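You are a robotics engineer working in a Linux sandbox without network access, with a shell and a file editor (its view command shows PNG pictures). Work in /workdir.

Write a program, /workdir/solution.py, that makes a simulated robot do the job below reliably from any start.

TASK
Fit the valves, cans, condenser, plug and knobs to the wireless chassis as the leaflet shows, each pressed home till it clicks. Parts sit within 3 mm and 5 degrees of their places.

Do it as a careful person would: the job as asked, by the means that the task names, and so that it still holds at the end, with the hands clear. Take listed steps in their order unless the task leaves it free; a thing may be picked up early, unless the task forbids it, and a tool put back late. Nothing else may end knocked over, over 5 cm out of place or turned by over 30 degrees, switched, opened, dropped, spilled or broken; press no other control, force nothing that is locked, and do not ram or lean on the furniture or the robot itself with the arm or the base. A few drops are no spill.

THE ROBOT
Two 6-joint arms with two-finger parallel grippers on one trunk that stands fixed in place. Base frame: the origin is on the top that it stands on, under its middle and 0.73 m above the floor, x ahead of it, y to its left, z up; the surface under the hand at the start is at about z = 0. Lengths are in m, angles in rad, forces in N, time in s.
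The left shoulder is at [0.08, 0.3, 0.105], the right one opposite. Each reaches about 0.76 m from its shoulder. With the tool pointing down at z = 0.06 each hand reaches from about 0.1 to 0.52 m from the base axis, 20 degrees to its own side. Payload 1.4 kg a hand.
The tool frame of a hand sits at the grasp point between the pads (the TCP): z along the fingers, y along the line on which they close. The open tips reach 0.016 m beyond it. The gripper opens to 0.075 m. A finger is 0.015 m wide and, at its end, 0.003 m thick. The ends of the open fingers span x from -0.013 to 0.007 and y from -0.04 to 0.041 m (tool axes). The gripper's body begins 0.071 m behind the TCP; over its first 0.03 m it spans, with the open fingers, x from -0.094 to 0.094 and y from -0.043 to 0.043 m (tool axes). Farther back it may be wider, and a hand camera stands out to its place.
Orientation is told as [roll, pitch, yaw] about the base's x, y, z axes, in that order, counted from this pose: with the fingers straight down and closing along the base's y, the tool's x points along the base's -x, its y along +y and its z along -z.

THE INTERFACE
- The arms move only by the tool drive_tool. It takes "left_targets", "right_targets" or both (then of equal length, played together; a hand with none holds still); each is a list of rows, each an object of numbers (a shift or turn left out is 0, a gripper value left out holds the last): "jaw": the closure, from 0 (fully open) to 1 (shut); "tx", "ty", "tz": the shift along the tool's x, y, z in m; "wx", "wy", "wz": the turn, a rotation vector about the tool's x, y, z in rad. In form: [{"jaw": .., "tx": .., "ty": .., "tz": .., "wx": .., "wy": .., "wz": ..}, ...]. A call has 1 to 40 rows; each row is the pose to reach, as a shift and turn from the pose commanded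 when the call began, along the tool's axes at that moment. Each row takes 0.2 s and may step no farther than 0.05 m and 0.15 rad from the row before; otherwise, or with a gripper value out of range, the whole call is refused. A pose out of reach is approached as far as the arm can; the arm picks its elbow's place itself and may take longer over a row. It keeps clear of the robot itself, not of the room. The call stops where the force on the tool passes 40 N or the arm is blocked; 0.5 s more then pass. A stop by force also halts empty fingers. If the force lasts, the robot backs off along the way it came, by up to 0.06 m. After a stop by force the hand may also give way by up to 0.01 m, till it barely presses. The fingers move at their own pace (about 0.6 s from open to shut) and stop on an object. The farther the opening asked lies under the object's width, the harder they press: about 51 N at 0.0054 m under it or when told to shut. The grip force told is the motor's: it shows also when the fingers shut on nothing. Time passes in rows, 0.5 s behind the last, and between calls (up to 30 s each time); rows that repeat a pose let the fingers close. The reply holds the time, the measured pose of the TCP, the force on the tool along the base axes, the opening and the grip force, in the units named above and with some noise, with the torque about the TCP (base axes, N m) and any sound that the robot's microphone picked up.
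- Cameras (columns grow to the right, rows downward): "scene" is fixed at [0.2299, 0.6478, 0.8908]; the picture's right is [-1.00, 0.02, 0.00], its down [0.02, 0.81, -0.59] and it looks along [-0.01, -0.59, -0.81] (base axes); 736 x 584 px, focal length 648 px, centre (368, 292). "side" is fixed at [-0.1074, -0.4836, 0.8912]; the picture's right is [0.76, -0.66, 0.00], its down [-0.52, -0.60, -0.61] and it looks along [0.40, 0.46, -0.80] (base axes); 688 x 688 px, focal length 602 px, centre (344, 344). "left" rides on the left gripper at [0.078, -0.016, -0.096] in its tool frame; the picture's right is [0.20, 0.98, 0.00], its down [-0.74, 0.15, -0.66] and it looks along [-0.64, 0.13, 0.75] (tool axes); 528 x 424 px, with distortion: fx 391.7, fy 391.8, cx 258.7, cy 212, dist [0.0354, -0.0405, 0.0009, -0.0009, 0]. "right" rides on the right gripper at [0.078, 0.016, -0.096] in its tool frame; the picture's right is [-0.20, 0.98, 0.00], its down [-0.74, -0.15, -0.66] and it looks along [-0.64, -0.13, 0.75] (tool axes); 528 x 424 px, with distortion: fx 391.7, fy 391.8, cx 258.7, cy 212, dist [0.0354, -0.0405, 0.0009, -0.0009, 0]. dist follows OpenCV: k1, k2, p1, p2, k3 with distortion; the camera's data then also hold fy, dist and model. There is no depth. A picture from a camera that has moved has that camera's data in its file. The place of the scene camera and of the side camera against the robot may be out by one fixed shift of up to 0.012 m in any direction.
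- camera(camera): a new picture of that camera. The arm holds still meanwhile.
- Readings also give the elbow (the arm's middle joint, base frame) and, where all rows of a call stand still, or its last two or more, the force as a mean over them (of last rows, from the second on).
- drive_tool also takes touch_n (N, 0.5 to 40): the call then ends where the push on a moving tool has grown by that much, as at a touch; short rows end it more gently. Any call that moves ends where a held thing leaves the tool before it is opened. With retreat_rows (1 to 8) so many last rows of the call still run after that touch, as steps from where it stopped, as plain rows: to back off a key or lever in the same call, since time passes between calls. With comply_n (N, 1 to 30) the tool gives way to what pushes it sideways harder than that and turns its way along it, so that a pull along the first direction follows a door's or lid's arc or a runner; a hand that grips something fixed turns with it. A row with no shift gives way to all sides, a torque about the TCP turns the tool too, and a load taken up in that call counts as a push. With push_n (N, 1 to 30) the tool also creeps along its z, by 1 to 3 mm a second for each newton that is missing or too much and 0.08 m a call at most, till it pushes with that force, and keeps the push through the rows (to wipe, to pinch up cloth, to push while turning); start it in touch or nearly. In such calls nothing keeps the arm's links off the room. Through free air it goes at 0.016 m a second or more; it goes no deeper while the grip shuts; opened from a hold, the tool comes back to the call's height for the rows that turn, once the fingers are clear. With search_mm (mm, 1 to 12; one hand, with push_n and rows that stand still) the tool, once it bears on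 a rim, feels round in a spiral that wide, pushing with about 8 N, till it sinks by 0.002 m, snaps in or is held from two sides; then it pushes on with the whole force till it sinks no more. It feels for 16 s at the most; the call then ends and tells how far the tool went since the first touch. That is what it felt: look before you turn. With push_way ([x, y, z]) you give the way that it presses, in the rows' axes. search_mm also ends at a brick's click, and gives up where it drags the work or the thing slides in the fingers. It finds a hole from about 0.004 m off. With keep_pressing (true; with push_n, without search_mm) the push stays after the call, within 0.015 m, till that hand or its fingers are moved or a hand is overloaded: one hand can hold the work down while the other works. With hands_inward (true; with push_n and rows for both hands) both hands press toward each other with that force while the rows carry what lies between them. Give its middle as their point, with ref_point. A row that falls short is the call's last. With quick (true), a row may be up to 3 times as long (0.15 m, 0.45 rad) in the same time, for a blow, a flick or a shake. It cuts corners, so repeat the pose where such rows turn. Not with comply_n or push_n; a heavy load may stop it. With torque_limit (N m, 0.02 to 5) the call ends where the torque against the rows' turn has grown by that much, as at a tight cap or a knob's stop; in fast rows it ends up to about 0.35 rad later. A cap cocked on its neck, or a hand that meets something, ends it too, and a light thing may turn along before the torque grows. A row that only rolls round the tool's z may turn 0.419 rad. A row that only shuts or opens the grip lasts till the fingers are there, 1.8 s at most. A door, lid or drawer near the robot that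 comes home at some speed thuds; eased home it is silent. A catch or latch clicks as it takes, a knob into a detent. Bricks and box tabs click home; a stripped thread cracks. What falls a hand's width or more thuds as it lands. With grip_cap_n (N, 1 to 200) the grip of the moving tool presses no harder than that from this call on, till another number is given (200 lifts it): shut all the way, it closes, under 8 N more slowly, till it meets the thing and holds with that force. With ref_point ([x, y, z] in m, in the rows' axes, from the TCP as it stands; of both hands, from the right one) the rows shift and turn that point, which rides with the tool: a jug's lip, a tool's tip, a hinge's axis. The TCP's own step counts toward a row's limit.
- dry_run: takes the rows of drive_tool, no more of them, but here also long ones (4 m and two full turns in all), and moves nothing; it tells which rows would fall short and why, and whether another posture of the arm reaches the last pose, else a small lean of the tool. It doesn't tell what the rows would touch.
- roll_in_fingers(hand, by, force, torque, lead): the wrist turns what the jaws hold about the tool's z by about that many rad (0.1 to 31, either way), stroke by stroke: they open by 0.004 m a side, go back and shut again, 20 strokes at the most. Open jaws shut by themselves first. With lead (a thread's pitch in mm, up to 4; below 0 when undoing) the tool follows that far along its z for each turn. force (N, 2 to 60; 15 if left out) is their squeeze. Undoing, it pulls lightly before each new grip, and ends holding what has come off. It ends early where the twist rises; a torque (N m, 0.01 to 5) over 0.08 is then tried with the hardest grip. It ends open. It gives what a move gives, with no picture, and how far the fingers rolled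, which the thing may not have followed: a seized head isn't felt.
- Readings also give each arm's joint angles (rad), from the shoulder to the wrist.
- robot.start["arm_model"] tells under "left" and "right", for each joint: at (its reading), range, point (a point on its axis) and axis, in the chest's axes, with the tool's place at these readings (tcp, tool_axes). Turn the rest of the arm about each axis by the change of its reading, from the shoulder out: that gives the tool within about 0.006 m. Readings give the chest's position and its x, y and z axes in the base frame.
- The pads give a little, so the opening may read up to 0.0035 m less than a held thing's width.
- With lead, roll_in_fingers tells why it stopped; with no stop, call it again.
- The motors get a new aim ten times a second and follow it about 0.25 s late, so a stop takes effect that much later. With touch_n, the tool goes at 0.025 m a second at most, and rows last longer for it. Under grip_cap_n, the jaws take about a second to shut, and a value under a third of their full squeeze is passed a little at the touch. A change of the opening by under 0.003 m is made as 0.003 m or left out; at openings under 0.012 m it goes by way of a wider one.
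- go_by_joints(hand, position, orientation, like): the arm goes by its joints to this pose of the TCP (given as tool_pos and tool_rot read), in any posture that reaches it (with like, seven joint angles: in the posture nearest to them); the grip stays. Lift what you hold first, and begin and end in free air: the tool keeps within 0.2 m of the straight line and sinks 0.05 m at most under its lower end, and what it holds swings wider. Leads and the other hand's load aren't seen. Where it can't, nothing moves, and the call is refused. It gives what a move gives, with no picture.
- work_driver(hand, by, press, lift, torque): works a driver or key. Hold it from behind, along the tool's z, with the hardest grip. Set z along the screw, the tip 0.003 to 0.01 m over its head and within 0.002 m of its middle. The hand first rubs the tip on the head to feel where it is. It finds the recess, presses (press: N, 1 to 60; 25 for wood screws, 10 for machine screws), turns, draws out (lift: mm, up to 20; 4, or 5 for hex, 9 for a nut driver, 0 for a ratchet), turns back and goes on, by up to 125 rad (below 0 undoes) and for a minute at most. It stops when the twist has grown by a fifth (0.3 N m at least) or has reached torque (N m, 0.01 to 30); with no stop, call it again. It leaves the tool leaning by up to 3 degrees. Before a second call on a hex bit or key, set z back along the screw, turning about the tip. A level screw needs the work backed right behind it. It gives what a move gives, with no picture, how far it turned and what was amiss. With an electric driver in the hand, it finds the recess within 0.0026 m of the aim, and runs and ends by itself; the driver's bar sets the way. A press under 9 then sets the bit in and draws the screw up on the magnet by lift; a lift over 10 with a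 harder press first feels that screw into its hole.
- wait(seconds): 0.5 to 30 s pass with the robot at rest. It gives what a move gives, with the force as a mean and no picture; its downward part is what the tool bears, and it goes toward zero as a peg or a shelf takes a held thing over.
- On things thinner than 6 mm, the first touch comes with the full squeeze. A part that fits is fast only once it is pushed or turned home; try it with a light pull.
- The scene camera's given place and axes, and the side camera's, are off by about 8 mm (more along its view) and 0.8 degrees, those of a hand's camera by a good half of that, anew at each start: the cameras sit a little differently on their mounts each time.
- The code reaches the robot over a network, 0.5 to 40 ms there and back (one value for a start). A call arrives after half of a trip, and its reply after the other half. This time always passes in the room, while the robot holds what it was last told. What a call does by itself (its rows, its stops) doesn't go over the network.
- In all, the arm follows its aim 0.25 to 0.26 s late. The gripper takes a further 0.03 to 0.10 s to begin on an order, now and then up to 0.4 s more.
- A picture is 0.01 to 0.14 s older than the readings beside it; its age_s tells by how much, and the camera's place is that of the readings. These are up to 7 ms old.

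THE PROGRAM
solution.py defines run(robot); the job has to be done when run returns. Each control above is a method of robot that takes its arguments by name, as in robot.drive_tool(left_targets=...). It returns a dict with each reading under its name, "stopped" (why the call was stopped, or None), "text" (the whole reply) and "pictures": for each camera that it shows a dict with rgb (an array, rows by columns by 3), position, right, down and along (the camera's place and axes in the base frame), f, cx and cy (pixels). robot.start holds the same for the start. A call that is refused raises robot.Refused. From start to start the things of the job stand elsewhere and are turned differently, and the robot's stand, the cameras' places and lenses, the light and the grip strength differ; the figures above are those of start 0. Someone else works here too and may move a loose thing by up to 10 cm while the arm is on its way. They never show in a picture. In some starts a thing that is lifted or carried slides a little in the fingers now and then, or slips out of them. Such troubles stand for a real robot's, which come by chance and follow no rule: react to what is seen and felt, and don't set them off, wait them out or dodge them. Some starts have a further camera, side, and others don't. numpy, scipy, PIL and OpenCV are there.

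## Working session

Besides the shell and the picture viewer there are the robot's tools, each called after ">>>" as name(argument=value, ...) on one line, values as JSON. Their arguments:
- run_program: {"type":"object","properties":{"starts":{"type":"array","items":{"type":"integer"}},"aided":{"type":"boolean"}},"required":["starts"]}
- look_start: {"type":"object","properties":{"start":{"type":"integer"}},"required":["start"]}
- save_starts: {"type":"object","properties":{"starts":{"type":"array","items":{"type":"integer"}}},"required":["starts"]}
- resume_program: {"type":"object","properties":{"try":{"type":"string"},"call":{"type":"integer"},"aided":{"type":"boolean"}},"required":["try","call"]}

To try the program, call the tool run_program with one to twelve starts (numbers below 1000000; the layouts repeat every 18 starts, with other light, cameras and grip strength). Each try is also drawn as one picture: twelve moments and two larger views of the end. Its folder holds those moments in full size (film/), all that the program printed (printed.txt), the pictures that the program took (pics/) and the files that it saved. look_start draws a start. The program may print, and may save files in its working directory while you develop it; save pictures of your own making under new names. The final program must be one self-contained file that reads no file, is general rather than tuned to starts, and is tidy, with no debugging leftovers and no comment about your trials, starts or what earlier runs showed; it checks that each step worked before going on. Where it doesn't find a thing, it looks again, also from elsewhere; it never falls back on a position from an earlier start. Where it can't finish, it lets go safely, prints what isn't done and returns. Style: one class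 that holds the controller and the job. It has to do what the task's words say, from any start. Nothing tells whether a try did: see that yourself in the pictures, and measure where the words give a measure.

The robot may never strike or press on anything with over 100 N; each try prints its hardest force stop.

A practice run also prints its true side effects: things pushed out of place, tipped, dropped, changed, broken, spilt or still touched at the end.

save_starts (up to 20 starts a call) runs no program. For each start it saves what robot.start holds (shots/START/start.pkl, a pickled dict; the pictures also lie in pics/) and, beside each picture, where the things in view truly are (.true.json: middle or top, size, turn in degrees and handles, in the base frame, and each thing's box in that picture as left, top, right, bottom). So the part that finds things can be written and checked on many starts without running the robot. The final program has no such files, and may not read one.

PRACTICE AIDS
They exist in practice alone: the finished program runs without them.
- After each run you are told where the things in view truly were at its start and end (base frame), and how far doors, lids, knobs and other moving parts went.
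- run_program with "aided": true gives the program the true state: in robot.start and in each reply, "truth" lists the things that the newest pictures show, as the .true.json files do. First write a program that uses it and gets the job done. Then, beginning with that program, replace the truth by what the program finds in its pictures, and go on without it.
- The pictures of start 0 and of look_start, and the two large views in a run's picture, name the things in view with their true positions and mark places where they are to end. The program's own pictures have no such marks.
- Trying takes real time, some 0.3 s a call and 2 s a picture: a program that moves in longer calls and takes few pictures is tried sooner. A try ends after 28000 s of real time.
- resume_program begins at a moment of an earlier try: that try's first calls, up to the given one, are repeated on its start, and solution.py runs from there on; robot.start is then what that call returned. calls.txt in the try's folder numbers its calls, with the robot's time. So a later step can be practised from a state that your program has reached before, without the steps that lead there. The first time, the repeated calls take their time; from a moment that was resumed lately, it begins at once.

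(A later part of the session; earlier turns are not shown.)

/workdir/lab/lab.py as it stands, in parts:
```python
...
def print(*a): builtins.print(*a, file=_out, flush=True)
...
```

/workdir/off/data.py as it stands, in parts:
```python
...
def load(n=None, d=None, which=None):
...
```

```bash
cd /workdir; sed -n 200,360p src/d_scene.py; cat off/sh.py off/data.py
```

```text
        part.votes *= 0 if part.pose is None else np.sign(part.pose[:3, 2] @ found.pose[:3, 2])
        height = self.height_over_ground(found)
        part.pose, part.rating = shift(z=-height * (height < 0.003)) @ found.pose, found.rating
        self.tell_ends(part, views, part.pose)

    def lose(self, part):
        if part.hand:
            self.arms[part.hand].part = None
        part.last_seen, part.pose, part.hand = part.pose[:2, 3], None, None

    def tell_ends(self, part, views, seen):
        """Turns a can, which these views show at that pose, end for end if its dot says so. Tells whether it did."""
        if part.name == "can":
            part.votes += sum(dot_votes(view, seen, solids_in(self.things(but=[part]))) for view in views)
        if part.votes >= 0:
            return False
        part.pose, part.votes = part.pose @ shift(z=part.shape.length) @ DOWN, -part.votes
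        if part.hand:
            self.arms[part.hand].grip = inverse(part.pose) @ self.tool(part.hand)
        return True

    def map_clutter(self, views):
        """Notes how far each cell is from the heaps of cells through which nothing known shows."""
        cells = gather(views, self.things())
        filled = ndimage.binary_opening((cells.seen > 0.5) & (cells.colours[..., 0] < 0.15), np.ones((3, 3, 2)))
        filled &= np.cumsum((cells.seen > 0.5) & ~filled, axis=2) < 5
        filled[..., 12:] = False
        self.clutter = CELL * (ndimage.distance_transform_edt(~filled) - ndimage.distance_transform_edt(filled))

    # ---- Surveys ----

    def learn_arm(self, hand):
        """Calibrates an arm on the chassis, which is first sought if need be. Gives the views that it took."""
        views = []
        for view in self.survey(hand, MIDDLE_SPOTS, 10, (0.3, 0.36), 0.9):
            views.append(view)
            if self.chassis.pose is not None or self.find_fixture(self.chassis, [view], gather([view], [])):
                if self.sight(view, self.chassis, 50):
                    self.calibrate()
            if sum(each.hand == hand for each in self.sightings) == 2:
                break
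        else:
            raise Trouble("the chassis wasn't found")
        for view in self.survey(hand, place(self.chassis.pose, DECK_SPOTS), 6, (0.16, 0.28), 0.55):
            views.append(view)
            if self.sight(view, self.chassis, 24):
                self.calibrate()
        return views

    def survey_table(self):
        """Finds the chassis, the boards, the leaflet, the parts and whatever else lies about."""
        views = []
        for hand in SIDES:
            views += self.learn_arm(hand)
            views += self.survey(hand, LEAFLET_SPOTS, 2, (0.35, 0.5), 0.1)
            views += self.survey(hand, TABLE_SPOTS[SIDES[hand] * TABLE_SPOTS[:, 1] > 0.1], 9)
        for view in views:
            self.locate(view)
        for hand in ("left", "right", None):
            cells = gather(views, self.things())
            for fixture in self.fixtures.values():
                if fixture.pose is None:
                    self.find_fixture(fixture, views, cells)
            if hand is None or self.fixtures["leaflet"].pose is not None:
                break
            views += self.survey(hand, LEAFLET_SPOTS, 3, (0.3, 0.45), 0.3)
        self.find_parts(views)
        self.sightings = []
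        for view, fixture in itertools.product(views, self.fixtures.values()):
            if fixture.name != "leaflet":
                self.sight(view, fixture)
        self.calibrate()
        for view in views:
            self.locate(view)
        for part in self.parts:
            self.refit(views, [part])
        for hand in SIDES:
            if any(part.pose is None for part in self.parts):
                seen = gather(views, self.things()).seen[(*np.int32((TABLE_SPOTS - FIRST_CELL) / CELL).T,)]
                own = np.flatnonzero(SIDES[hand] * TABLE_SPOTS[:, 1] > 0)
                views += self.survey(hand, TABLE_SPOTS[own[np.argsort(seen[own])[:len(own) // 2]]], 5, lowest=0.7)
        self.find_parts(views)
        self.map_clutter(views)

    def refit(self, views, parts):
        """Fits parts anew, the first in any case and the others if these views are no worse. What is gone is lost."""
        for part in parts:
            if part.pose is not None and not part.hand:
                others = self.things(but=[part])
                found = self.fit_part(views, part.shape, part.pose, others)
                if found.count > 80:
                    found = self.polish(views, found, others, 0.025)
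                    if found.rating > (0.72 if part is parts[0] else part.rating - 0.02):
                        self.accept(part, found, views)
                    elif part is parts[0] or found.rating < 0.62:
                        self.lose(part)

    def inspect(self, part):
        """Looks at a part and its neighbours from close by."""
        middle = (part.pose @ shift(z=part.shape.length / 2))[:3, 3]
        spots = place(part.pose, np.outer((0, 0.5, 1), part.shape.length * UP)) + 0.004 * UP
        views = list(self.survey("left" if middle[1] > 0 else "right", spots, 3, (0.15, 0.22), 0.6, self.things(but=[part])))
        self.refit(views, [part] + [other for other in self.things(but=[part, *self.fixtures.values()])
                                    if norm(other.pose[:3, 3] - middle) < 0.12])

    def seek(self, part):
        """Looks for a lost part round its last place, then all over the table, keeping high meanwhile."""
        clutter, self.clutter, views = self.clutter, None, []
        try:
            for reach in (0.13, 0.26, 2) if part.last_seen is not None else [2]:
                spots = TABLE_SPOTS[norm(TABLE_SPOTS[:, :2] - (0 if part.last_seen is None else part.last_seen)) < reach]
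                for hand, side in SIDES.items():
                    own = spots[side * spots[:, 1] > 0]
                    if len(own) > len(spots) / 6:
                        views += self.survey(hand, own, 3 + len(own) // 14, lowest=0.7)
                self.refit(views, [part] + self.parts)
                self.find_parts(views)
                if part.pose is not None:
                    return
        finally:
            self.clutter = clutter
        raise Trouble(f"the {part.name} wasn't found")

    def find_chassis_again(self, hand):
        """Makes sure of the chassis's place, in case it has been moved."""
        for view in self.survey(hand, (place(self.chassis.pose, DECK_SPOTS) + MIDDLE_SPOTS.mean(0)) / 2, 6, (0.3, 0.36), 0.9):
            if self.fit_fixture(view, self.chassis) or self.find_fixture(self.chassis, [view], gather([view], [])):
                self.see_chassis(view)
                self.chassis_doubted = False
                return

    def see_chassis(self, view):
        """Where a view shows the chassis, which is noted if it has shifted."""
        found = self.fit_fixture(view, self.chassis) or self.fit_fixture(view, self.chassis, 30)
        if not found:
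            held = solids_in([part for part in self.parts if part.hand])
            self.chassis_doubted = len(outline(view, self.chassis.shape, self.chassis.pose, held)[0]) > 200
            if self.chassis_doubted:
                raise Trouble("the chassis isn't where it was")
            return self.chassis.pose
        if norm(place(found.pose, DECK_SPOTS) - place(self.chassis.pose, DECK_SPOTS)).mean() > 0.005:
            self.chassis.pose = on_table(found.pose)
        return found.pose

    def see_part(self, view, part, pose, pivot, spread):
        """Where one view shows a part that is about at this pose, free to stray from it about the pivot's axes."""
        others, best = self.things(but=[part]), None
        steps = np.vstack([np.zeros(6), 2 * np.diag(spread), -2 * np.diag(spread)])
        for step in steps[np.r_[True, np.tile(np.array(spread) > np.repeat((0.0015, 0.04), 3), 2)]]:
            guess = Record(shape=part.shape, pose=pivot @ from_vector(step) @ inverse(pivot) @ pose)
            found = fit([view], guess, pivot, spread, (7, 5, 3.5, 2.5, 1.7, 1.3), (0.0002, 0.001), others)
            found.rating = 0.7 * found.match + 0.3 * colour_match([view], found, others)[0]
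            if best is None or found.rating > best.rating + 0.03:
                best = found
            if best.rating > 0.9:
                break
        self.seen = best
        if best.rating < 0.55:
            raise Trouble(f"the {part.name} isn't where it was")
        return best.pose
from data import *
a=sys.argv; d=sorted(glob.glob(f'/workdir/runs/{a[1]}*'))[-1]
show(d,[int(x) for x in a[2].split(',')],int(a[3]) if len(a)>3 else 3,float(a[4]) if len(a)>4 else 1,plain=len(a)>5)
import sys, os, glob, json, pickle, numpy as np, cv2
sys.path.insert(0, '/workdir')
from core import *
import core
from tools_m import montage
np.set_printoptions(precision=4, suppress=True, linewidth=220)
def run_dir(n): return sorted(glob.glob(f'/workdir/runs/01[567]_start{n}'))[-1]
class Fake:
    class Refused(Exception): pass
    def __init__(s, n): s.start = pickle.load(open(f'/workdir/shots/{n % 18}/start.pkl', 'rb'))
def truth_of(n):
    out = []
    for f in ('scene', 'side', 'left', 'right'):
        p = f'/workdir/shots/{n % 18}/pics/000_{f}.true.json'
        if os.path.exists(p):
            for t in json.load(open(p))['things']:
                if not any(u['name'] == t['name'] and np.linalg.norm(np.subtract(u['centre'], t['centre'])) < 0.02 for u in out): out.append(t)
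    return out
def load(n=None, d=None, which=None):
    cal = d is None; d = d or run_dir(n); n = int(d.split('start')[-1]); L = pickle.load(open(d + '/log.pkl', 'rb'))
    S = Assembler(Fake(n)); S.L = L
    for h, a in S.arms.items(): a.errors, a.mount = L['errors'][h], L['mounts'][h]
    if cal:
        C = pickle.load(open(f'/workdir/tmp/cal{n}.pkl', 'rb'))
        for h, a in S.arms.items(): a.errors = C['e'][h]
    for k, p in L['fixtures'].items(): S.fixtures[k].pose = p
    S.sightings = [Record(**{'name': 'chassis', **s}) for s in L['sightings']]
    files = [f for f in sorted(glob.glob(d + '/pics/*.png'), key=lambda f: int(os.path.basename(f).split('_')[0])) if not os.path.basename(f).startswith('000')]
    views = []
    for i, (v, f) in enumerate(zip(L['views'], files)):
        if which is not None and i not in which: continue
        pic = dict(v['picture'], rgb=cv2.imread(f)[..., ::-1])
        w = S.view_of(v['hand'], pic, v['postures']); w.index, w.file, w.rec = i, f, v; views.append(w)
    return S, views
def bgr(view, gain=1): return np.ascontiguousarray((np.clip((view.tone ** 2 - 0.01) * gain, 0, 1) * 255).astype(np.uint8)[..., ::-1])
def draw(im, view, thing, colour=(0, 255, 0), solids=None, k=1, spacing=3):
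    _, px, _ = outline(view, thing.shape, thing.pose, solids or (), spacing)
    for x, y in (px + 0.5) * k - 0.5: cv2.circle(im, (int(x * 16), int(y * 16)), 8, colour, -1, cv2.LINE_AA, 4)
    return im
def ground(n, S):
    G = pickle.load(open(f'/workdir/tmp/cal{n}.pkl', 'rb')); G = dict(fixtures=G['f'], parts=G['p'])
    for k, p in G['fixtures'].items(): S.fixtures[k] = Record(shape=FIXTURES[k], pose=p, hand=None, name=k)
    return [Record(name=k, shape=SHAPES[k], pose=p, hand=None, match=m, fitted=False, sure=True, failed=[]) for k, p, m in G['parts']]
def crop(v, centre, half=0.06, size=220, things=(), solids=None):
    px = project(v, centre[None])[0]; r = half * v.lens[0, 0] / norm(centre - v.camera[:3, 3]); k = size / 2 / r
    M = np.array([[k, 0, size / 2 - k * px[0]], [0, k, size / 2 - k * px[1]]]); im = cv2.warpAffine(bgr(v), M, (size, size), flags=cv2.INTER_CUBIC)
    for t, colour in zip(things, [(0, 255, 0), (0, 0, 255), (255, 255, 0)] * 9):
        for x, y in outline(v, t.shape, t.pose, solids or (), 3)[1] * k + M[:, 2]: cv2.circle(im, (int(x * 16), int(y * 16)), 8, colour, -1, cv2.LINE_AA, 4)
    return im

def restore(S, v):
    """Sets S to the state at which a view was taken."""
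    r = v.rec; S.parts = [Record(name=k, shape=SHAPES[k], pose=p, hand=h, votes=0.0, tried=[], last_seen=None) for k, p, h in r['parts']]
    for k, p in r['fixtures'].items(): S.fixtures[k].pose = p
    for h, a in S.arms.items():
        a.errors = r['errors'][h]; a.joints, a.opening = v.postures[h]; a.lag = np.zeros(6); a.part = None
        if h in r['grips']: a.part = [p for p in S.parts if p.hand == h][0]; a.grip = r['grips'][h][1]
    left = [p.name for p in S.parts]; S.chassis.shape = FIXTURES['chassis']
    for k in r.get('done', None) if 'done' in r else [k for k, st in enumerate(STEPS) if [x.name for x in STEPS[k:]].count(st.name) > left.count(st.name)]:
        S.chassis.shape = with_part(S.chassis.shape, SHAPES[STEPS[k].name], STEPS[k].seat)
    S.locate(v)
def show(d, which, cols=3, scale=1.0, out='/workdir/tmp/m.png', plain=False):
    S, V = load(d=d, which=which); ims = []
    for v in V:
        restore(S, v); im = bgr(v)
        if not plain:
            held = [p for p in S.parts if p.hand]
            draw(im, v, Record(shape=S.chassis.shape, pose=v.rec.get('chassis', S.chassis.pose)), (0, 255, 0) if 'chassis' in v.rec else (0, 255, 255), solids_in(held))
            for name, guess, seen in v.rec.get('seen', [])[:1]: draw(im, v, Record(shape=SHAPES[name], pose=seen), (255, 0, 255))
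            if 'seen' not in v.rec:
                for p in S.things(but=[S.chassis]): draw(im, v, p, (255, 255, 0))
        ims.append(im)
    montage(ims, cols, out, scale, [v.index for v in V]); return S, V
```

```bash
cd /workdir; grep -n "PUT_IN plug" runs/021_start1/out.txt | head; awk '/PUT_IN plug/{f=1} f{print; n++} n>75{exit}' runs/021_start1/out.txt | cut -c1-190
```

```text
89: 345.3   782 c115   PUT_IN plug plug
192: 430.9   891 c182   PUT_IN plug plug
289: 512.6   995 c248   PUT_IN plug plug
 345.3   782 c115   PUT_IN plug plug
 351.1   789 c117    see v53 plug rating 0.97 n 60 moved [-0.6 0.3 1.1 mm | -0.2 -1.0 -0.5 deg] tilt 0.9 ('T', [2, -2, -2], 4)
 351.1   789 c117    chassis off [-1.2 -0.1 1.0 mm | -0.1 0.6 0.0 deg]
 351.1   789 c117    part against seat [-1.4 -1.0 33.7 mm | -1.5 -0.2 0.4 deg] ('TRUE', [-2.8, -1.1, 36.0], 4, 0.076, 180)
 352.3   791 c118    settle [-1.4 -1.3 0.0 mm | -1.5 -0.2 0.4 deg] -> [-0.1 0.8 -0.6 mm | 0.1 -0.3 -0.1 deg] 1
 354.9   794 c120    settle [-0.7 0.8 -1.0 mm | 0.3 0.2 0.2 deg] -> [-0.1 0.1 -0.5 mm | 0.1 -0.0 -0.2 deg] 1
 354.9   794 c120    see v54 plug rating 0.97 n 60 moved [-0.6 0.2 1.4 mm | 0.3 -1.8 -0.3 deg] tilt 1.2 ('T', [1, -4, -3], 2)
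 354.9   794 c120    chassis off [0.4 -1.0 0.3 mm | -0.0 0.1 -0.0 deg]
 354.9   794 c120    part against seat [1.0 -0.3 15.0 mm | -1.3 0.3 -0.2 deg] ('TRUE', [-4.9, 0.9, 18.0], 2, 0.058, 179)
 354.9   794 c120    LOWER left
 360.6   802 c125     settle [1.0 -0.3 2.0 mm | -1.3 0.3 -0.2 deg] -> [1.7 0.3 0.2 mm | -0.3 -0.9 0.5 deg] 5
 361.7   803 c126     nudge F 0.0 0+00-+ went [-1.2 -0.4 -3.3] z 50.9 [-0.8, 2.2, 0.3]
 362.8   804 c127     nudge F 0.0 0+0000 went [-0.5 -0.1 -1. ] z 49.9 [0.3, 1.1, 2.3]
 363.9   806 c128     nudge F 0.0 0+000+ went [ 0.1  0.  -1.9] z 47.9 [-2.0, 4.9, 2.0]
 365.1   807 c129     nudge F 0.0 00+-00 went [-0.1  0.4  0.2] z 48.1 [0.9, -4.0, 7.1]
 366.2   808 c130    nudge F 6 000000 went [-0.   0.1 -0.3] z 47.8 [0.2, 0.0, 5.4]
 366.2   808 c130    SET_UPRIGHT left plug
 366.2   809 c130     see v55 plug rating 0.98 n 51 moved [-0.0 0.0 -0.0 mm | 0.0 0.0 0.1 deg] tilt 0.4 ('T', [2, -3, -3], 2)
 366.2   809 c130     chassis off [-0.9 -1.2 -0.3 mm | -0.1 0.2 0.1 deg]
 366.2   809 c130     part against seat [-0.6 0.1 7.2 mm | -0.1 -0.5 -0.6 deg] ('TRUE', [-4.8, -1.1, 10.0], 2, 0.051, 179)
 366.2   809 c130     see v55 plug rating 0.98 n 50 moved [-0.2 -0.0 -0.0 mm | -0.1 -0.6 0.1 deg] tilt 1.0 ('T', [2, -3, -4], 2)
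 366.2   809 c130     STANCE plug held [-0.2 -0.0 7.1 mm | -0.2 -1.1 0.1 deg] tilt 1.1 ('TRUE', [-4.8, -1.1, 10.0], 2, 0.051, 179)
 366.2   809 c130    PRESS left
 367.4   810 c131     nudge F 11 000000 went [-0.7 -0.3 -0.5] z 46.9 [0.0, -2.2, 11.9]
 368.5   812 c132     nudge F 15 000000 went [-1.   1.1 -0.6] z 46.2 [-1.0, 1.2, 13.3]
 369.6   813 c133     nudge F 18 000000 went [-0.4  0.4 -0.6] z 45.7 [-0.4, 0.3, 17.5]
 370.7   815 c134     nudge F 21 000000 went [-0.   0.7 -0.6] z 45.1 [-0.6, 1.4, 19.0]
 371.9   816 c135     nudge F 24 000000 went [-1.  2. -2.] z 43.0 [-0.3, 1.6, 22.0]
 373.0   817 c136     nudge F 27 000000 went [-0.3  0.7 -3.8] z 39.1 [0.8, -1.8, 25.4]
 374.1   819 c137     nudge F 30 000000 went [-0.4  0.1 -0.5] z 38.6 [0.7, -1.6, 29.1]
 375.2   820 c138     nudge F 33 000000 went [-0.2 -0.2 -0.8] z 37.8 [0.1, 0.2, 31.5]
 377.9   823 c139    nudge F 0.0 000000 went [ 2.2 -5.4  9.6] z 47.8 [-0.2, 1.5, 2.0]
 379.4   826 c140    see v56 plug rating 0.97 n 58 moved [0.0 0.0 -0.2 mm | -0.1 0.3 -0.2 deg] tilt 0.3 ('T', [2, -4, -4], 1)
 379.4   826 c140    chassis off [-0.5 -0.8 0.0 mm | -0.1 0.3 0.2 deg]
 379.4   826 c140    part against seat [0.6 0.7 17.0 mm | -0.0 -0.0 0.2 deg] ('TRUE', [-5.9, 0.9, 20.0], 1, 0.06, 179)
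 379.4   826 c140    LOWER left
 381.8   828 c142     settle [0.4 2.7 4.0 mm | -0.0 -0.0 0.2 deg] -> [0.2 -0.2 -0.2 mm | 0.0 0.2 -0.1 deg] 2
 382.9   829 c143     nudge F 0.0 0+0000 went [-0.   0.4 -4.1] z 49.1 [-1.6, 3.0, 0.3]
 384.0   831 c144     nudge F 0.0 0+0-00 went [-0.1 -0.3 -1.1] z 48.0 [-1.8, 2.7, 2.6]
 385.1   832 c145     nudge F 0.0 0-+-00 went [-0.5 -0.   0.7] z 48.9 [2.5, -5.4, 3.0]
 386.2   833 c146    nudge F 6 000000 went [-0.5  0.5 -1. ] z 47.9 [-0.6, 0.6, 4.5]
 386.2   833 c146    SET_UPRIGHT left plug
 386.2   834 c146     see v57 plug rating 0.98 n 48 moved [-0.2 0.0 0.2 mm | 0.2 0.0 0.0 deg] tilt 0.8 ('T', [0, -3, -4], 1)
 386.2   834 c146     chassis off [-1.0 -1.7 -0.3 mm | -0.1 0.3 0.1 deg]
 386.2   834 c146     part against seat [0.3 -1.8 7.0 mm | 0.2 0.5 -0.2 deg] ('TRUE', [-2.9, 0.9, 10.0], 1, 0.051, 179)
 386.2   834 c146     see v57 plug rating 0.98 n 52 moved [0.0 -0.1 0.9 mm | 1.2 0.3 -0.2 deg] tilt 1.9 ('T', [0, -2, -3], 1)
 386.2   834 c146     STANCE plug held [0.0 -0.1 7.9 mm | 1.3 0.7 -0.2 deg] tilt 1.5 ('TRUE', [-2.9, 0.9, 10.0], 1, 0.051, 179)
 387.5   835 c147     nudge F 6 0-+-00 went [-0.2  0.4  0.7] z 48.1 [0.7, -5.3, 8.1]
 388.6   836 c148     nudge F 6 0+0000 went [ 0.1 -0.3 -0.2] z 47.8 [-0.8, 1.0, 8.5]
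 388.6   837 c148     see v58 plug rating 0.96 n 50 moved [0.1 0.0 0.0 mm | 0.1 -0.5 -0.0 deg] tilt 1.5 ('T', [1, -3, -4], 3)
 388.6   837 c148     chassis off [-0.8 -1.8 -1.1 mm | -0.2 0.2 -0.0 deg]
 388.6   837 c148     part against seat [0.3 -2.2 7.3 mm | -1.7 -0.0 -0.2 deg] ('TRUE', [-2.9, -0.1, 10.0], 3, 0.051, 179)
 388.6   837 c148     see v58 plug rating 0.97 n 53 moved [0.1 -0.1 0.9 mm | 1.5 -0.0 -0.2 deg] tilt 0.2 ('T', [1, -1, -3], 3)
 388.6   837 c148     STANCE plug held [0.1 -0.1 8.2 mm | -0.2 -0.1 -0.2 deg] tilt 0.3 ('TRUE', [-2.9, -0.1, 10.0], 3, 0.051, 179)
 388.6   837 c148    PRESS left
 389.8   838 c149     nudge F 11 000000 went [-0.2 -0.   0.2] z 47.3 [0.7, -1.6, 10.9]
 391.0   839 c150     nudge F 15 000000 went [-0.3  1.1 -0.7] z 46.5 [0.3, 0.4, 13.5]
 392.1   841 c151     nudge F 18 000000 went [-0.2  0.4 -0.2] z 46.3 [0.0, -2.9, 17.6]
 393.2   842 c152     nudge F 21 000000 went [-0.9  1.8 -2. ] z 44.2 [0.4, -1.6, 20.0]
 394.3   844 c153     nudge F 24 000000 went [-0.8  0.1 -0.9] z 43.3 [0.0, -0.6, 23.5]
 395.4   845 c154     nudge F 27 000000 went [-0.6  0.4 -2.8] z 40.4 [1.6, -3.4, 25.7]
 396.5   847 c155     nudge F 30 000000 went [ 0.1  0.5 -1.7] z 38.7 [0.5, -2.6, 28.5]
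 397.7   848 c156     nudge F 33 000000 went [-0.4  0.3 -0.4] z 38.3 [-0.8, 0.7, 31.6]
 400.4   851 c157    nudge F 0.0 000000 went [ 2.3 -5.5  9.4] z 48.1 [0.7, 1.9, 2.1]
 401.9   854 c158    see v59 plug rating 0.97 n 58 moved [-0.2 0.1 0.6 mm | -0.0 -0.6 -0.0 deg] tilt 0.2 ('T', [1, -4, -4], 1)
 401.9   854 c158    chassis off [-0.6 -1.9 0.6 mm | -0.2 0.5 0.1 deg]
 401.9   854 c158    part against seat [2.9 -0.5 15.2 mm | -0.6 -0.3 0.5 deg] ('TRUE', [-4.9, 2.9, 19.0], 1, 0.06, 180)
 401.9   854 c158    LOWER left
 404.2   856 c160     settle [3.1 -2.6 2.2 mm | -0.6 -0.3 0.5 deg] -> [0.5 0.1 -0.3 mm | 0.3 0.4 -0.1 deg] 2
 405.4   858 c161     nudge F 0.0 0+00-+ went [-0.8 -0.2 -0.9] z 52.7 [-0.8, 2.9, -0.2]
 406.5   859 c162     nudge F 0.0 00+-+0 went [ 1.4  0.6 -4. ] z 48.7 [1.6, -2.8, 2.0]
 407.6   860 c163     nudge F 0.0 0+00-+ went [ 0.1 -0.5 -1.2] z 47.6 [-2.1, 3.9, 0.8]
 408.7   862 c164     nudge F 0.0 00+--- went [-0.1  0.1 -0.1] z 47.5 [2.4, -4.0, 7.0]
 409.8   863 c165    nudge F 6 000000 went [ 0.4  0.6 -0.7] z 46.8 [0.1, -0.6, 5.1]
 409.8   863 c165    SET_UPRIGHT left plug
 409.8   863 c165     see v60 plug rating 0.98 n 47 moved [-0.1 0.0 0.3 mm | 0.1 -0.3 0.2 deg] tilt 0.3 ('T', [1, -4, -5], 1)
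```

```bash
cd /workdir; for n in 1 2 3 4 5 7 8 10 12 13; do echo "== $n"; grep -E "STANCE plug|heard" runs/021_start$n/out.txt | grep -A1 "STANCE plug" | cut -c1-150 | awk 'NR<=7'; done
```

```text
== 1
 366.2   809 c130     STANCE plug held [-0.2 -0.0 7.1 mm | -0.2 -1.1 0.1 deg] tilt 1.1 ('TRUE', [-4.8, -1.1, 10.0], 2, 0.051, 179)
 386.2   834 c146     STANCE plug held [0.0 -0.1 7.9 mm | 1.3 0.7 -0.2 deg] tilt 1.5 ('TRUE', [-2.9, 0.9, 10.0], 1, 0.051, 179)
 388.6   837 c148     STANCE plug held [0.1 -0.1 8.2 mm | -0.2 -0.1 -0.2 deg] tilt 0.3 ('TRUE', [-2.9, -0.1, 10.0], 3, 0.051, 179)
 409.8   864 c165     STANCE plug held [0.4 0.1 5.2 mm | -1.9 1.9 -3.2 deg] tilt 2.7 ('TRUE', [-7.9, 0.9, 10.0], 1, 0.051, 179)
 412.2   867 c167     STANCE plug held [0.5 0.1 5.3 mm | -1.3 -0.3 -2.6 deg] tilt 1.3 ('TRUE', [-7.9, 0.9, 10.0], 4, 0.051, 179)
 444.8   908 c193     STANCE plug held [-0.0 0.1 5.3 mm | -0.7 0.2 -0.8 deg] tilt 0.8 ('TRUE', [-6.9, -0.1, 10.0], 1, 0.051, 179)
 466.9   936 c211     STANCE plug held [0.1 -0.1 7.8 mm | 0.7 -0.6 -0.1 deg] tilt 0.9 ('TRUE', [-2.9, -0.1, 10.0], 2, 0.051, 180)
== 2
 361.6   563 c124     STANCE plug held [0.0 0.0 7.0 mm | -1.3 1.1 -0.2 deg] tilt 1.7 ('TRUE', [-6.0, 0.0, 10.0], 2, 0.051, 180)
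 363.9   568 c126     STANCE plug held [0.1 0.0 6.7 mm | -0.5 -0.6 -0.1 deg] tilt 0.8 ('TRUE', [-6.0, -1.0, 10.0], 2, 0.051, 180)
 383.9   611 c142     STANCE plug held [0.1 -0.1 7.6 mm | 1.4 0.2 0.1 deg] tilt 1.4 ('TRUE', [-3.0, 0.0, 10.0], 1, 0.051, 180)
 404.7   656 c159     STANCE plug held [0.0 0.1 5.6 mm | -2.0 0.5 -0.7 deg] tilt 2.1 ('TRUE', [-8.0, -1.0, 10.0], 1, 0.051, 181)
 407.0   662 c161     STANCE plug held [0.0 0.0 5.2 mm | -0.2 -0.1 -0.4 deg] tilt 0.2 ('TRUE', [-7.0, -1.0, 10.0], 1, 0.051, 181)
 440.9   741 c188     STANCE plug held [-0.2 -0.1 7.0 mm | -0.6 -0.8 0.3 deg] tilt 1.0 ('TRUE', [-5.0, -1.0, 10.0], 2, 0.051, 180)
 465.4   796 c208     STANCE plug held [-0.2 -0.1 7.0 mm | 1.4 -0.7 0.5 deg] tilt 1.6 ('TRUE', [-4.0, -1.0, 10.0], 1, 0.051, 180)
== 3
 335.1   549 c105     STANCE plug held [0.2 -0.1 6.7 mm | -1.7 0.0 -0.4 deg] tilt 1.7 ('TRUE', [5.8, 1.0, 11.0], 4, 0.051, 0)
 337.5   552 c107     STANCE plug held [0.2 -0.1 6.1 mm | -0.0 0.2 -0.3 deg] tilt 0.2 ('TRUE', [5.8, 1.0, 10.0], 2, 0.051, 0)
 360.5   582 c126     STANCE plug held [0.4 -0.1 5.5 mm | 0.5 1.0 -0.2 deg] tilt 1.1 ('TRUE', [5.8, 1.0, 10.0], 1, 0.051, 0)
 385.9   611 c147     STANCE plug held [-0.4 -0.0 4.5 mm | -1.7 0.1 0.1 deg] tilt 1.7 ('TRUE', [7.6, 1.9, 10.0], 2, 0.051, 1)
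 388.3   614 c149     STANCE plug held [-0.3 -0.1 4.1 mm | -0.1 -0.2 -0.3 deg] tilt 0.2 ('TRUE', [7.1, 2.8, 10.0], 1, 0.051, 0)
 417.9   648 c173     STANCE plug held [-0.3 -0.1 5.0 mm | -0.9 -0.7 0.3 deg] tilt 1.2 ('TRUE', [7.1, 2.8, 10.0], 1, 0.051, 1)
 439.8   674 c191     STANCE plug held [0.2 -0.1 5.0 mm | 1.0 0.5 0.5 deg] tilt 1.1 ('TRUE', [5.8, 1.0, 10.0], 1, 0.051, 1)
== 4
 379.3   575 c122     STANCE plug held [0.2 -0.1 7.6 mm | 0.8 -0.2 0.9 deg] tilt 0.8 ('TRUE', [-0.6, -0.4, 8.0], 3, 0.048, 179)
  heard 382.8 snap
 386.3   584 c127    STANCE plug free [0.1 0.0 -0.0 mm | -4.7 -1.1 1.3 deg] tilt 4.8 ('TRUE', [-0.6, -0.4, 1.0], 3, 0.041, 180)
  heard 562.9 snap
== 5
 512.0   838 c207     STANCE plug held [-0.1 -0.1 6.3 mm | -1.5 -0.5 -0.1 deg] tilt 1.6 ('TRUE', [-5.6, -2.1, 10.0], 3, 0.051, 180)
 514.4   842 c209     STANCE plug held [-0.1 -0.1 6.0 mm | -0.5 -0.3 -0.7 deg] tilt 0.6 ('TRUE', [-4.6, -2.3, 10.0], 1, 0.051, 179)
 536.8   871 c228     STANCE plug held [-0.2 -0.2 6.6 mm | 0.8 -0.6 0.5 deg] tilt 1.0 ('TRUE', [-3.6, -2.5, 10.0], 1, 0.051, 180)
 581.4   930 c265     STANCE plug held [0.2 -0.2 7.1 mm | -0.5 -0.0 0.6 deg] tilt 0.5 ('TRUE', [-4.4, -1.3, 10.0], 3, 0.051, 180)
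 602.6   957 c283     STANCE plug held [-0.2 -0.2 6.0 mm | 1.5 -0.7 0.8 deg] tilt 1.6 ('TRUE', [-3.6, -2.5, 10.0], 0, 0.051, 180)
 605.0   961 c285     STANCE plug held [-0.2 -0.2 6.3 mm | 0.4 -1.0 0.4 deg] tilt 1.1 ('TRUE', [-4.6, -2.3, 10.0], 1, 0.051, 180)
 626.3   990 c303     STANCE plug held [-0.2 0.2 3.8 mm | -3.2 -1.1 2.0 deg] tilt 3.4 ('TRUE', [-7.9, -3.7, 10.0], 1, 0.051, 180)
== 7
 553.4   831 c221     STANCE plug held [1.0 -0.0 6.6 mm | -0.7 2.4 -1.7 deg] tilt 2.5 ('TRUE', [-4.2, 2.2, 10.0], 3, 0.051, 180)
 555.8   835 c223     STANCE plug held [0.9 -0.0 6.6 mm | -1.1 0.3 -2.5 deg] tilt 1.1 ('TRUE', [-3.5, 1.0, 10.0], 3, 0.051, 180)
 579.9   869 c243     STANCE plug held [0.2 -0.1 4.8 mm | 3.1 0.3 -0.1 deg] tilt 3.1 ('TRUE', [-4.0, -0.9, 11.0], 4, 0.051, 181)
 582.3   873 c245     STANCE plug held [0.1 -0.1 5.0 mm | 0.1 0.0 -0.2 deg] tilt 0.1 ('TRUE', [-5.0, -0.7, 10.0], 1, 0.051, 181)
 603.8   903 c263     STANCE plug held [-0.0 0.3 2.2 mm | -0.3 -0.4 -0.5 deg] tilt 0.5 ('TRUE', [-7.4, -2.1, 11.0], 6, 0.05, 181)
 637.2   951 c290     STANCE plug held [0.3 -0.1 3.6 mm | 2.0 0.2 -0.7 deg] tilt 2.0 ('TRUE', [-5.0, -0.7, 11.0], 8, 0.05, 180)
 639.5   955 c292     STANCE plug held [0.3 -0.0 3.6 mm | 1.1 0.6 -0.9 deg] tilt 1.2 ('TRUE', [-6.0, -0.4, 11.0], 6, 0.05, 180)
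== 8
 417.8   641 c151     STANCE plug held [0.2 -0.1 3.7 mm | -1.1 0.1 -0.7 deg] tilt 1.1 ('TRUE', [5.0, -1.0, 10.0], 1, 0.051, 179)
 442.6   674 c172     STANCE plug held [0.2 -0.1 3.9 mm | 1.0 -0.0 -1.1 deg] tilt 1.0 ('TRUE', [4.0, -1.0, 10.0], 1, 0.051, 179)
 465.3   706 c191     STANCE plug held [0.2 0.4 2.6 mm | -3.4 -0.1 -0.7 deg] tilt 3.4 ('TRUE', [7.0, -1.0, 10.0], 1, 0.051, 179)
 467.7   710 c193     STANCE plug held [0.2 0.5 2.3 mm | -0.4 0.1 -0.7 deg] tilt 0.4 ('TRUE', [6.0, -1.0, 11.0], 3, 0.051, 179)
 501.3   756 c220     STANCE plug held [0.1 0.0 3.8 mm | -0.8 0.1 -0.1 deg] tilt 0.8 ('TRUE', [5.0, -1.0, 10.0], 1, 0.051, 179)
 525.2   788 c240     STANCE plug held [0.1 0.0 3.4 mm | -0.7 -0.3 -0.3 deg] tilt 0.7 ('TRUE', [5.0, -1.0, 10.0], 1, 0.051, 178)
 547.9   819 c259     STANCE plug held [0.3 0.3 2.8 mm | -3.9 0.6 -1.1 deg] tilt 4.0 ('TRUE', [7.0, -1.0, 10.0], 0, 0.051, 179)
== 10
 653.5   989 c303     STANCE plug held [-0.0 0.1 6.7 mm | -0.6 0.5 -0.3 deg] tilt 0.8 ('TRUE', [-4.4, -1.3, 11.0], 4, 0.051, 359)
 689.7  1035 c333     STANCE plug held [0.0 0.1 6.7 mm | 1.6 0.1 -0.5 deg] tilt 1.6 ('TRUE', [-5.4, -1.4, 11.0], 5, 0.051, 359)
 692.1  1042 c335     STANCE plug held [-0.0 0.1 6.1 mm | 0.1 0.0 -0.3 deg] tilt 0.1 ('TRUE', [-5.4, -1.4, 11.0], 3, 0.051, 359)
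 722.7  1081 c359     STANCE plug held [0.2 0.2 5.7 mm | -0.6 1.2 0.8 deg] tilt 1.3 ('TRUE', [-5.4, -2.4, 10.0], 2, 0.051, 359)
 746.8  1113 c379     STANCE plug held [0.0 0.2 7.1 mm | -1.9 -0.1 0.1 deg] tilt 1.9 ('TRUE', [-2.3, 0.7, 10.0], 3, 0.051, 0)
 764.8  1136 c394     STANCE plug held [0.1 -0.1 2.1 mm | 2.4 0.4 0.0 deg] tilt 2.4 ('TRUE', [-8.2, -0.7, 10.0], 2, 0.051, 0)
 767.2  1140 c396     STANCE plug held [0.1 -0.2 1.6 mm | -0.1 0.4 0.0 deg] tilt 0.4 ('TRUE', [-7.2, -0.6, 11.0], 5, 0.05, 0)
== 12
 475.6   668 c188     STANCE plug held [-0.0 0.0 2.6 mm | -1.6 -0.3 0.3 deg] tilt 1.6 ('TRUE', [2.7, 0.3, 10.0], 3, 0.051, 180)
 478.0   671 c190     STANCE plug held [-0.1 0.0 2.8 mm | -1.0 -0.6 0.3 deg] tilt 1.1 ('TRUE', [3.6, -0.1, 11.0], 4, 0.051, 180)
 501.8   703 c210     STANCE plug held [0.2 0.6 1.5 mm | -3.0 -0.7 0.3 deg] tilt 3.1 ('TRUE', [1.8, 0.6, 9.0], 4, 0.048, 180)
== 13
 370.1   536 c120     STANCE plug held [0.1 -0.1 7.2 mm | -0.2 -0.6 0.8 deg] tilt 0.6 ('TRUE', [-5.8, -1.3, 10.0], 3, 0.051, 179)
 402.9   576 c147     STANCE plug held [0.3 0.0 4.6 mm | -1.6 0.9 -1.0 deg] tilt 1.8 ('TRUE', [-9.3, -1.0, 10.0], 0, 0.051, 177)
 405.3   580 c149     STANCE plug held [0.3 0.0 4.4 mm | -0.3 0.6 -1.2 deg] tilt 0.6 ('TRUE', [-9.3, -1.0, 10.0], 1, 0.051, 177)
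 442.4   622 c179     STANCE plug held [0.5 -0.1 7.4 mm | 0.2 0.9 -1.2 deg] tilt 0.9 ('TRUE', [-4.5, 0.2, 10.0], 2, 0.051, 177)
 477.1   662 c208     STANCE plug held [0.5 0.0 5.5 mm | -2.0 1.4 -2.3 deg] tilt 2.5 ('TRUE', [-8.7, -0.2, 10.0], 2, 0.051, 178)
 479.5   665 c210     STANCE plug held [0.5 -0.0 5.0 mm | -0.5 0.8 -2.1 deg] tilt 1.0 ('TRUE', [-7.9, -0.8, 10.0], 0, 0.051, 177)
 509.8   705 c234     STANCE plug held [0.1 -0.1 7.1 mm | -0.5 -0.2 -0.1 deg] tilt 0.6 ('TRUE', [-5.8, -1.3, 10.0], 2, 0.051, 177)
```

```bash
cd /workdir/off; OMP_NUM_THREADS=1 python3 sh.py 021_start1 53,54,55,57 2 1.6 plain; python3 - <<'E'
import json
for f in ('scene',):
    d=json.load(open(f'/workdir/shots/1/pics/000_{f}.true.json'))
    print(d.keys())
    for t in d['things']:
        if 'plug' in t['name'] or 'chassis' in t['name'] or 'socket' in t['name']: print(t)
E
```

```text
dict_keys(['time_s', 'things'])
{'name': 'wireless chassis', 'centre': [0.26, 0.02, 0.04], 'size': [0.3, 0.19, 0.08], 'yaw': -91.0, 'tilt': 0, 'foot_top_z': [0.0, 0.08], 'box': [263, 203, 459, 394]}
{'name': 'black voltage plug', 'centre': [0.458, -0.367, 0.014], 'size': [0.028, 0.014, 0.03], 'yaw': 139.0, 'tilt': 104, 'foot_top_z': [0.0, 0.029], 'box': [336, 125, 352, 139]}
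```

View /workdir/tmp/m.png

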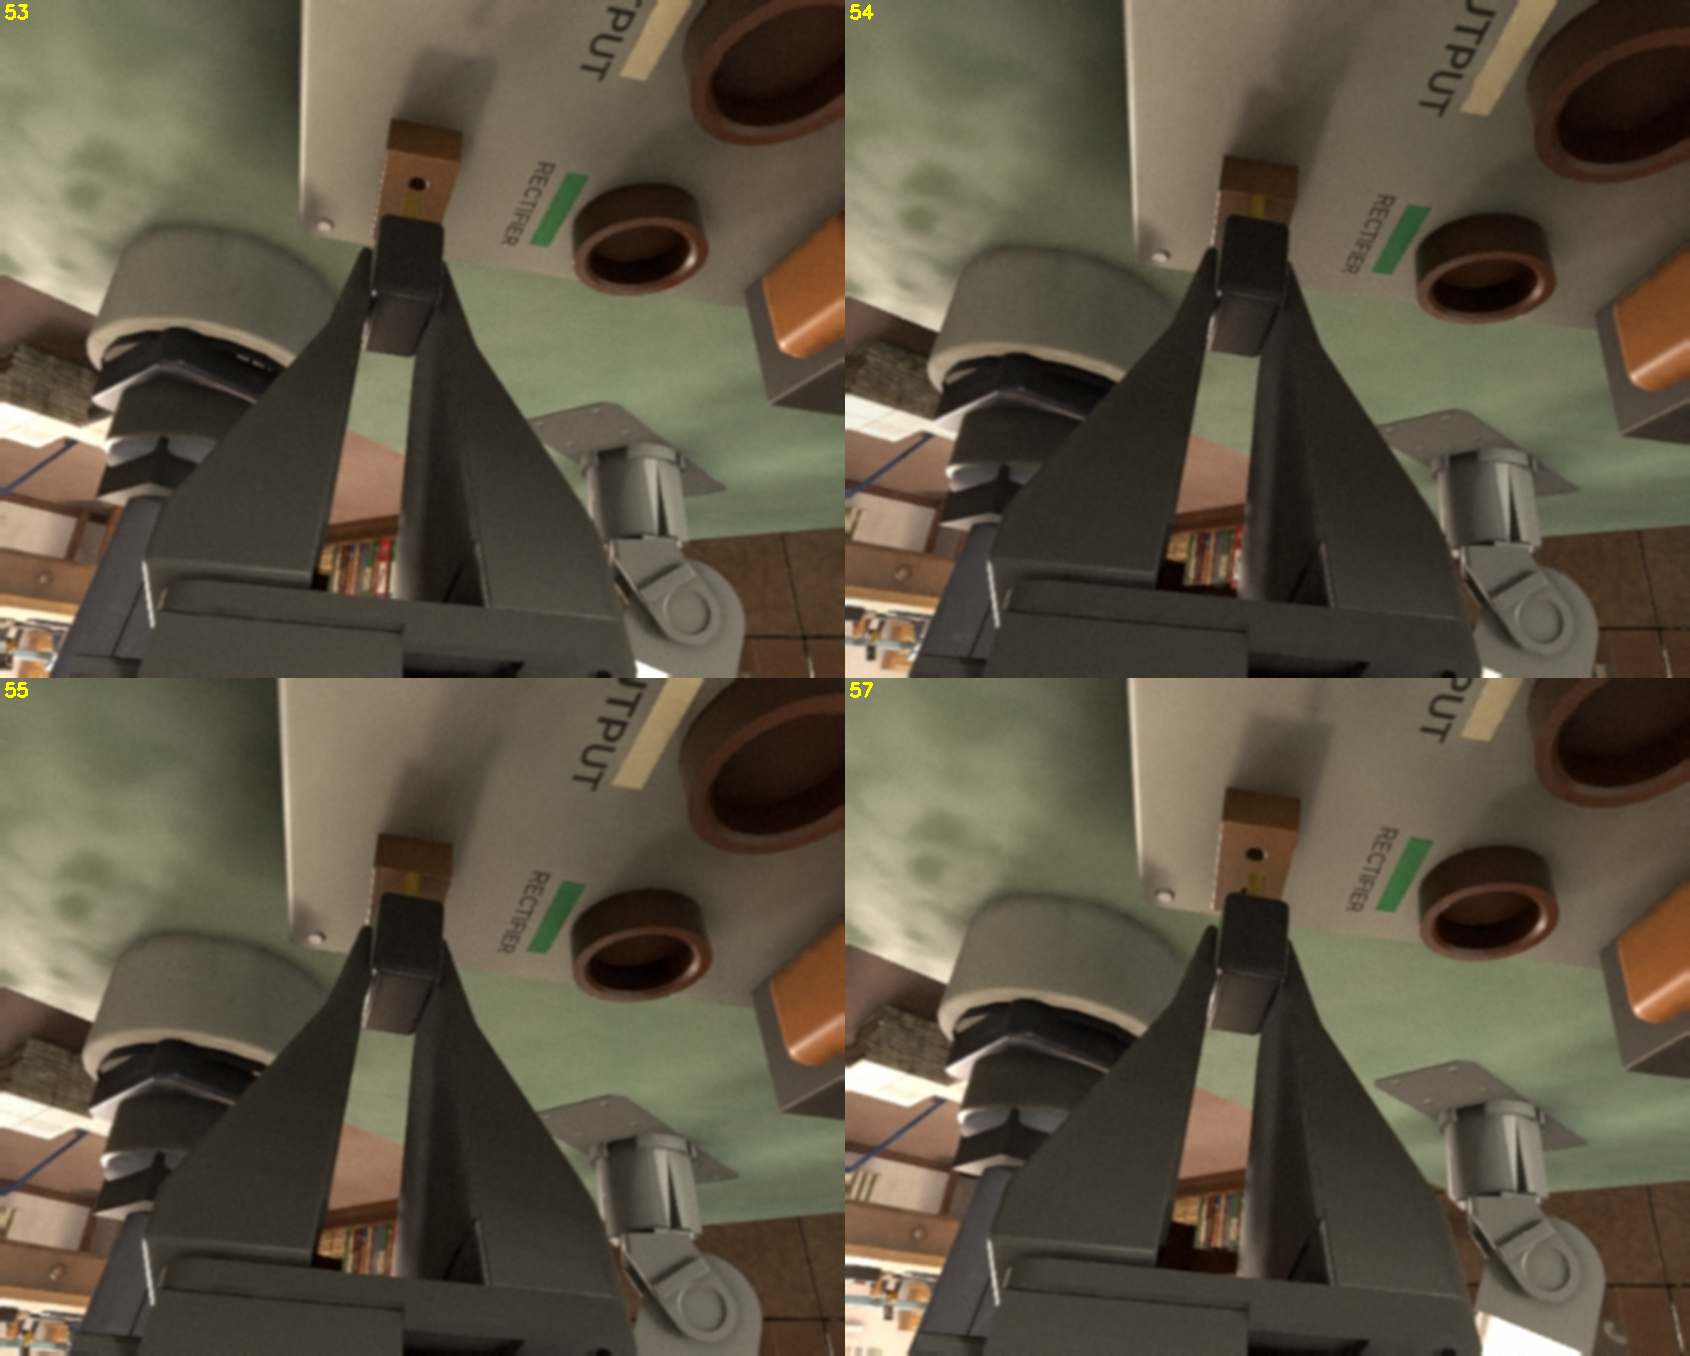

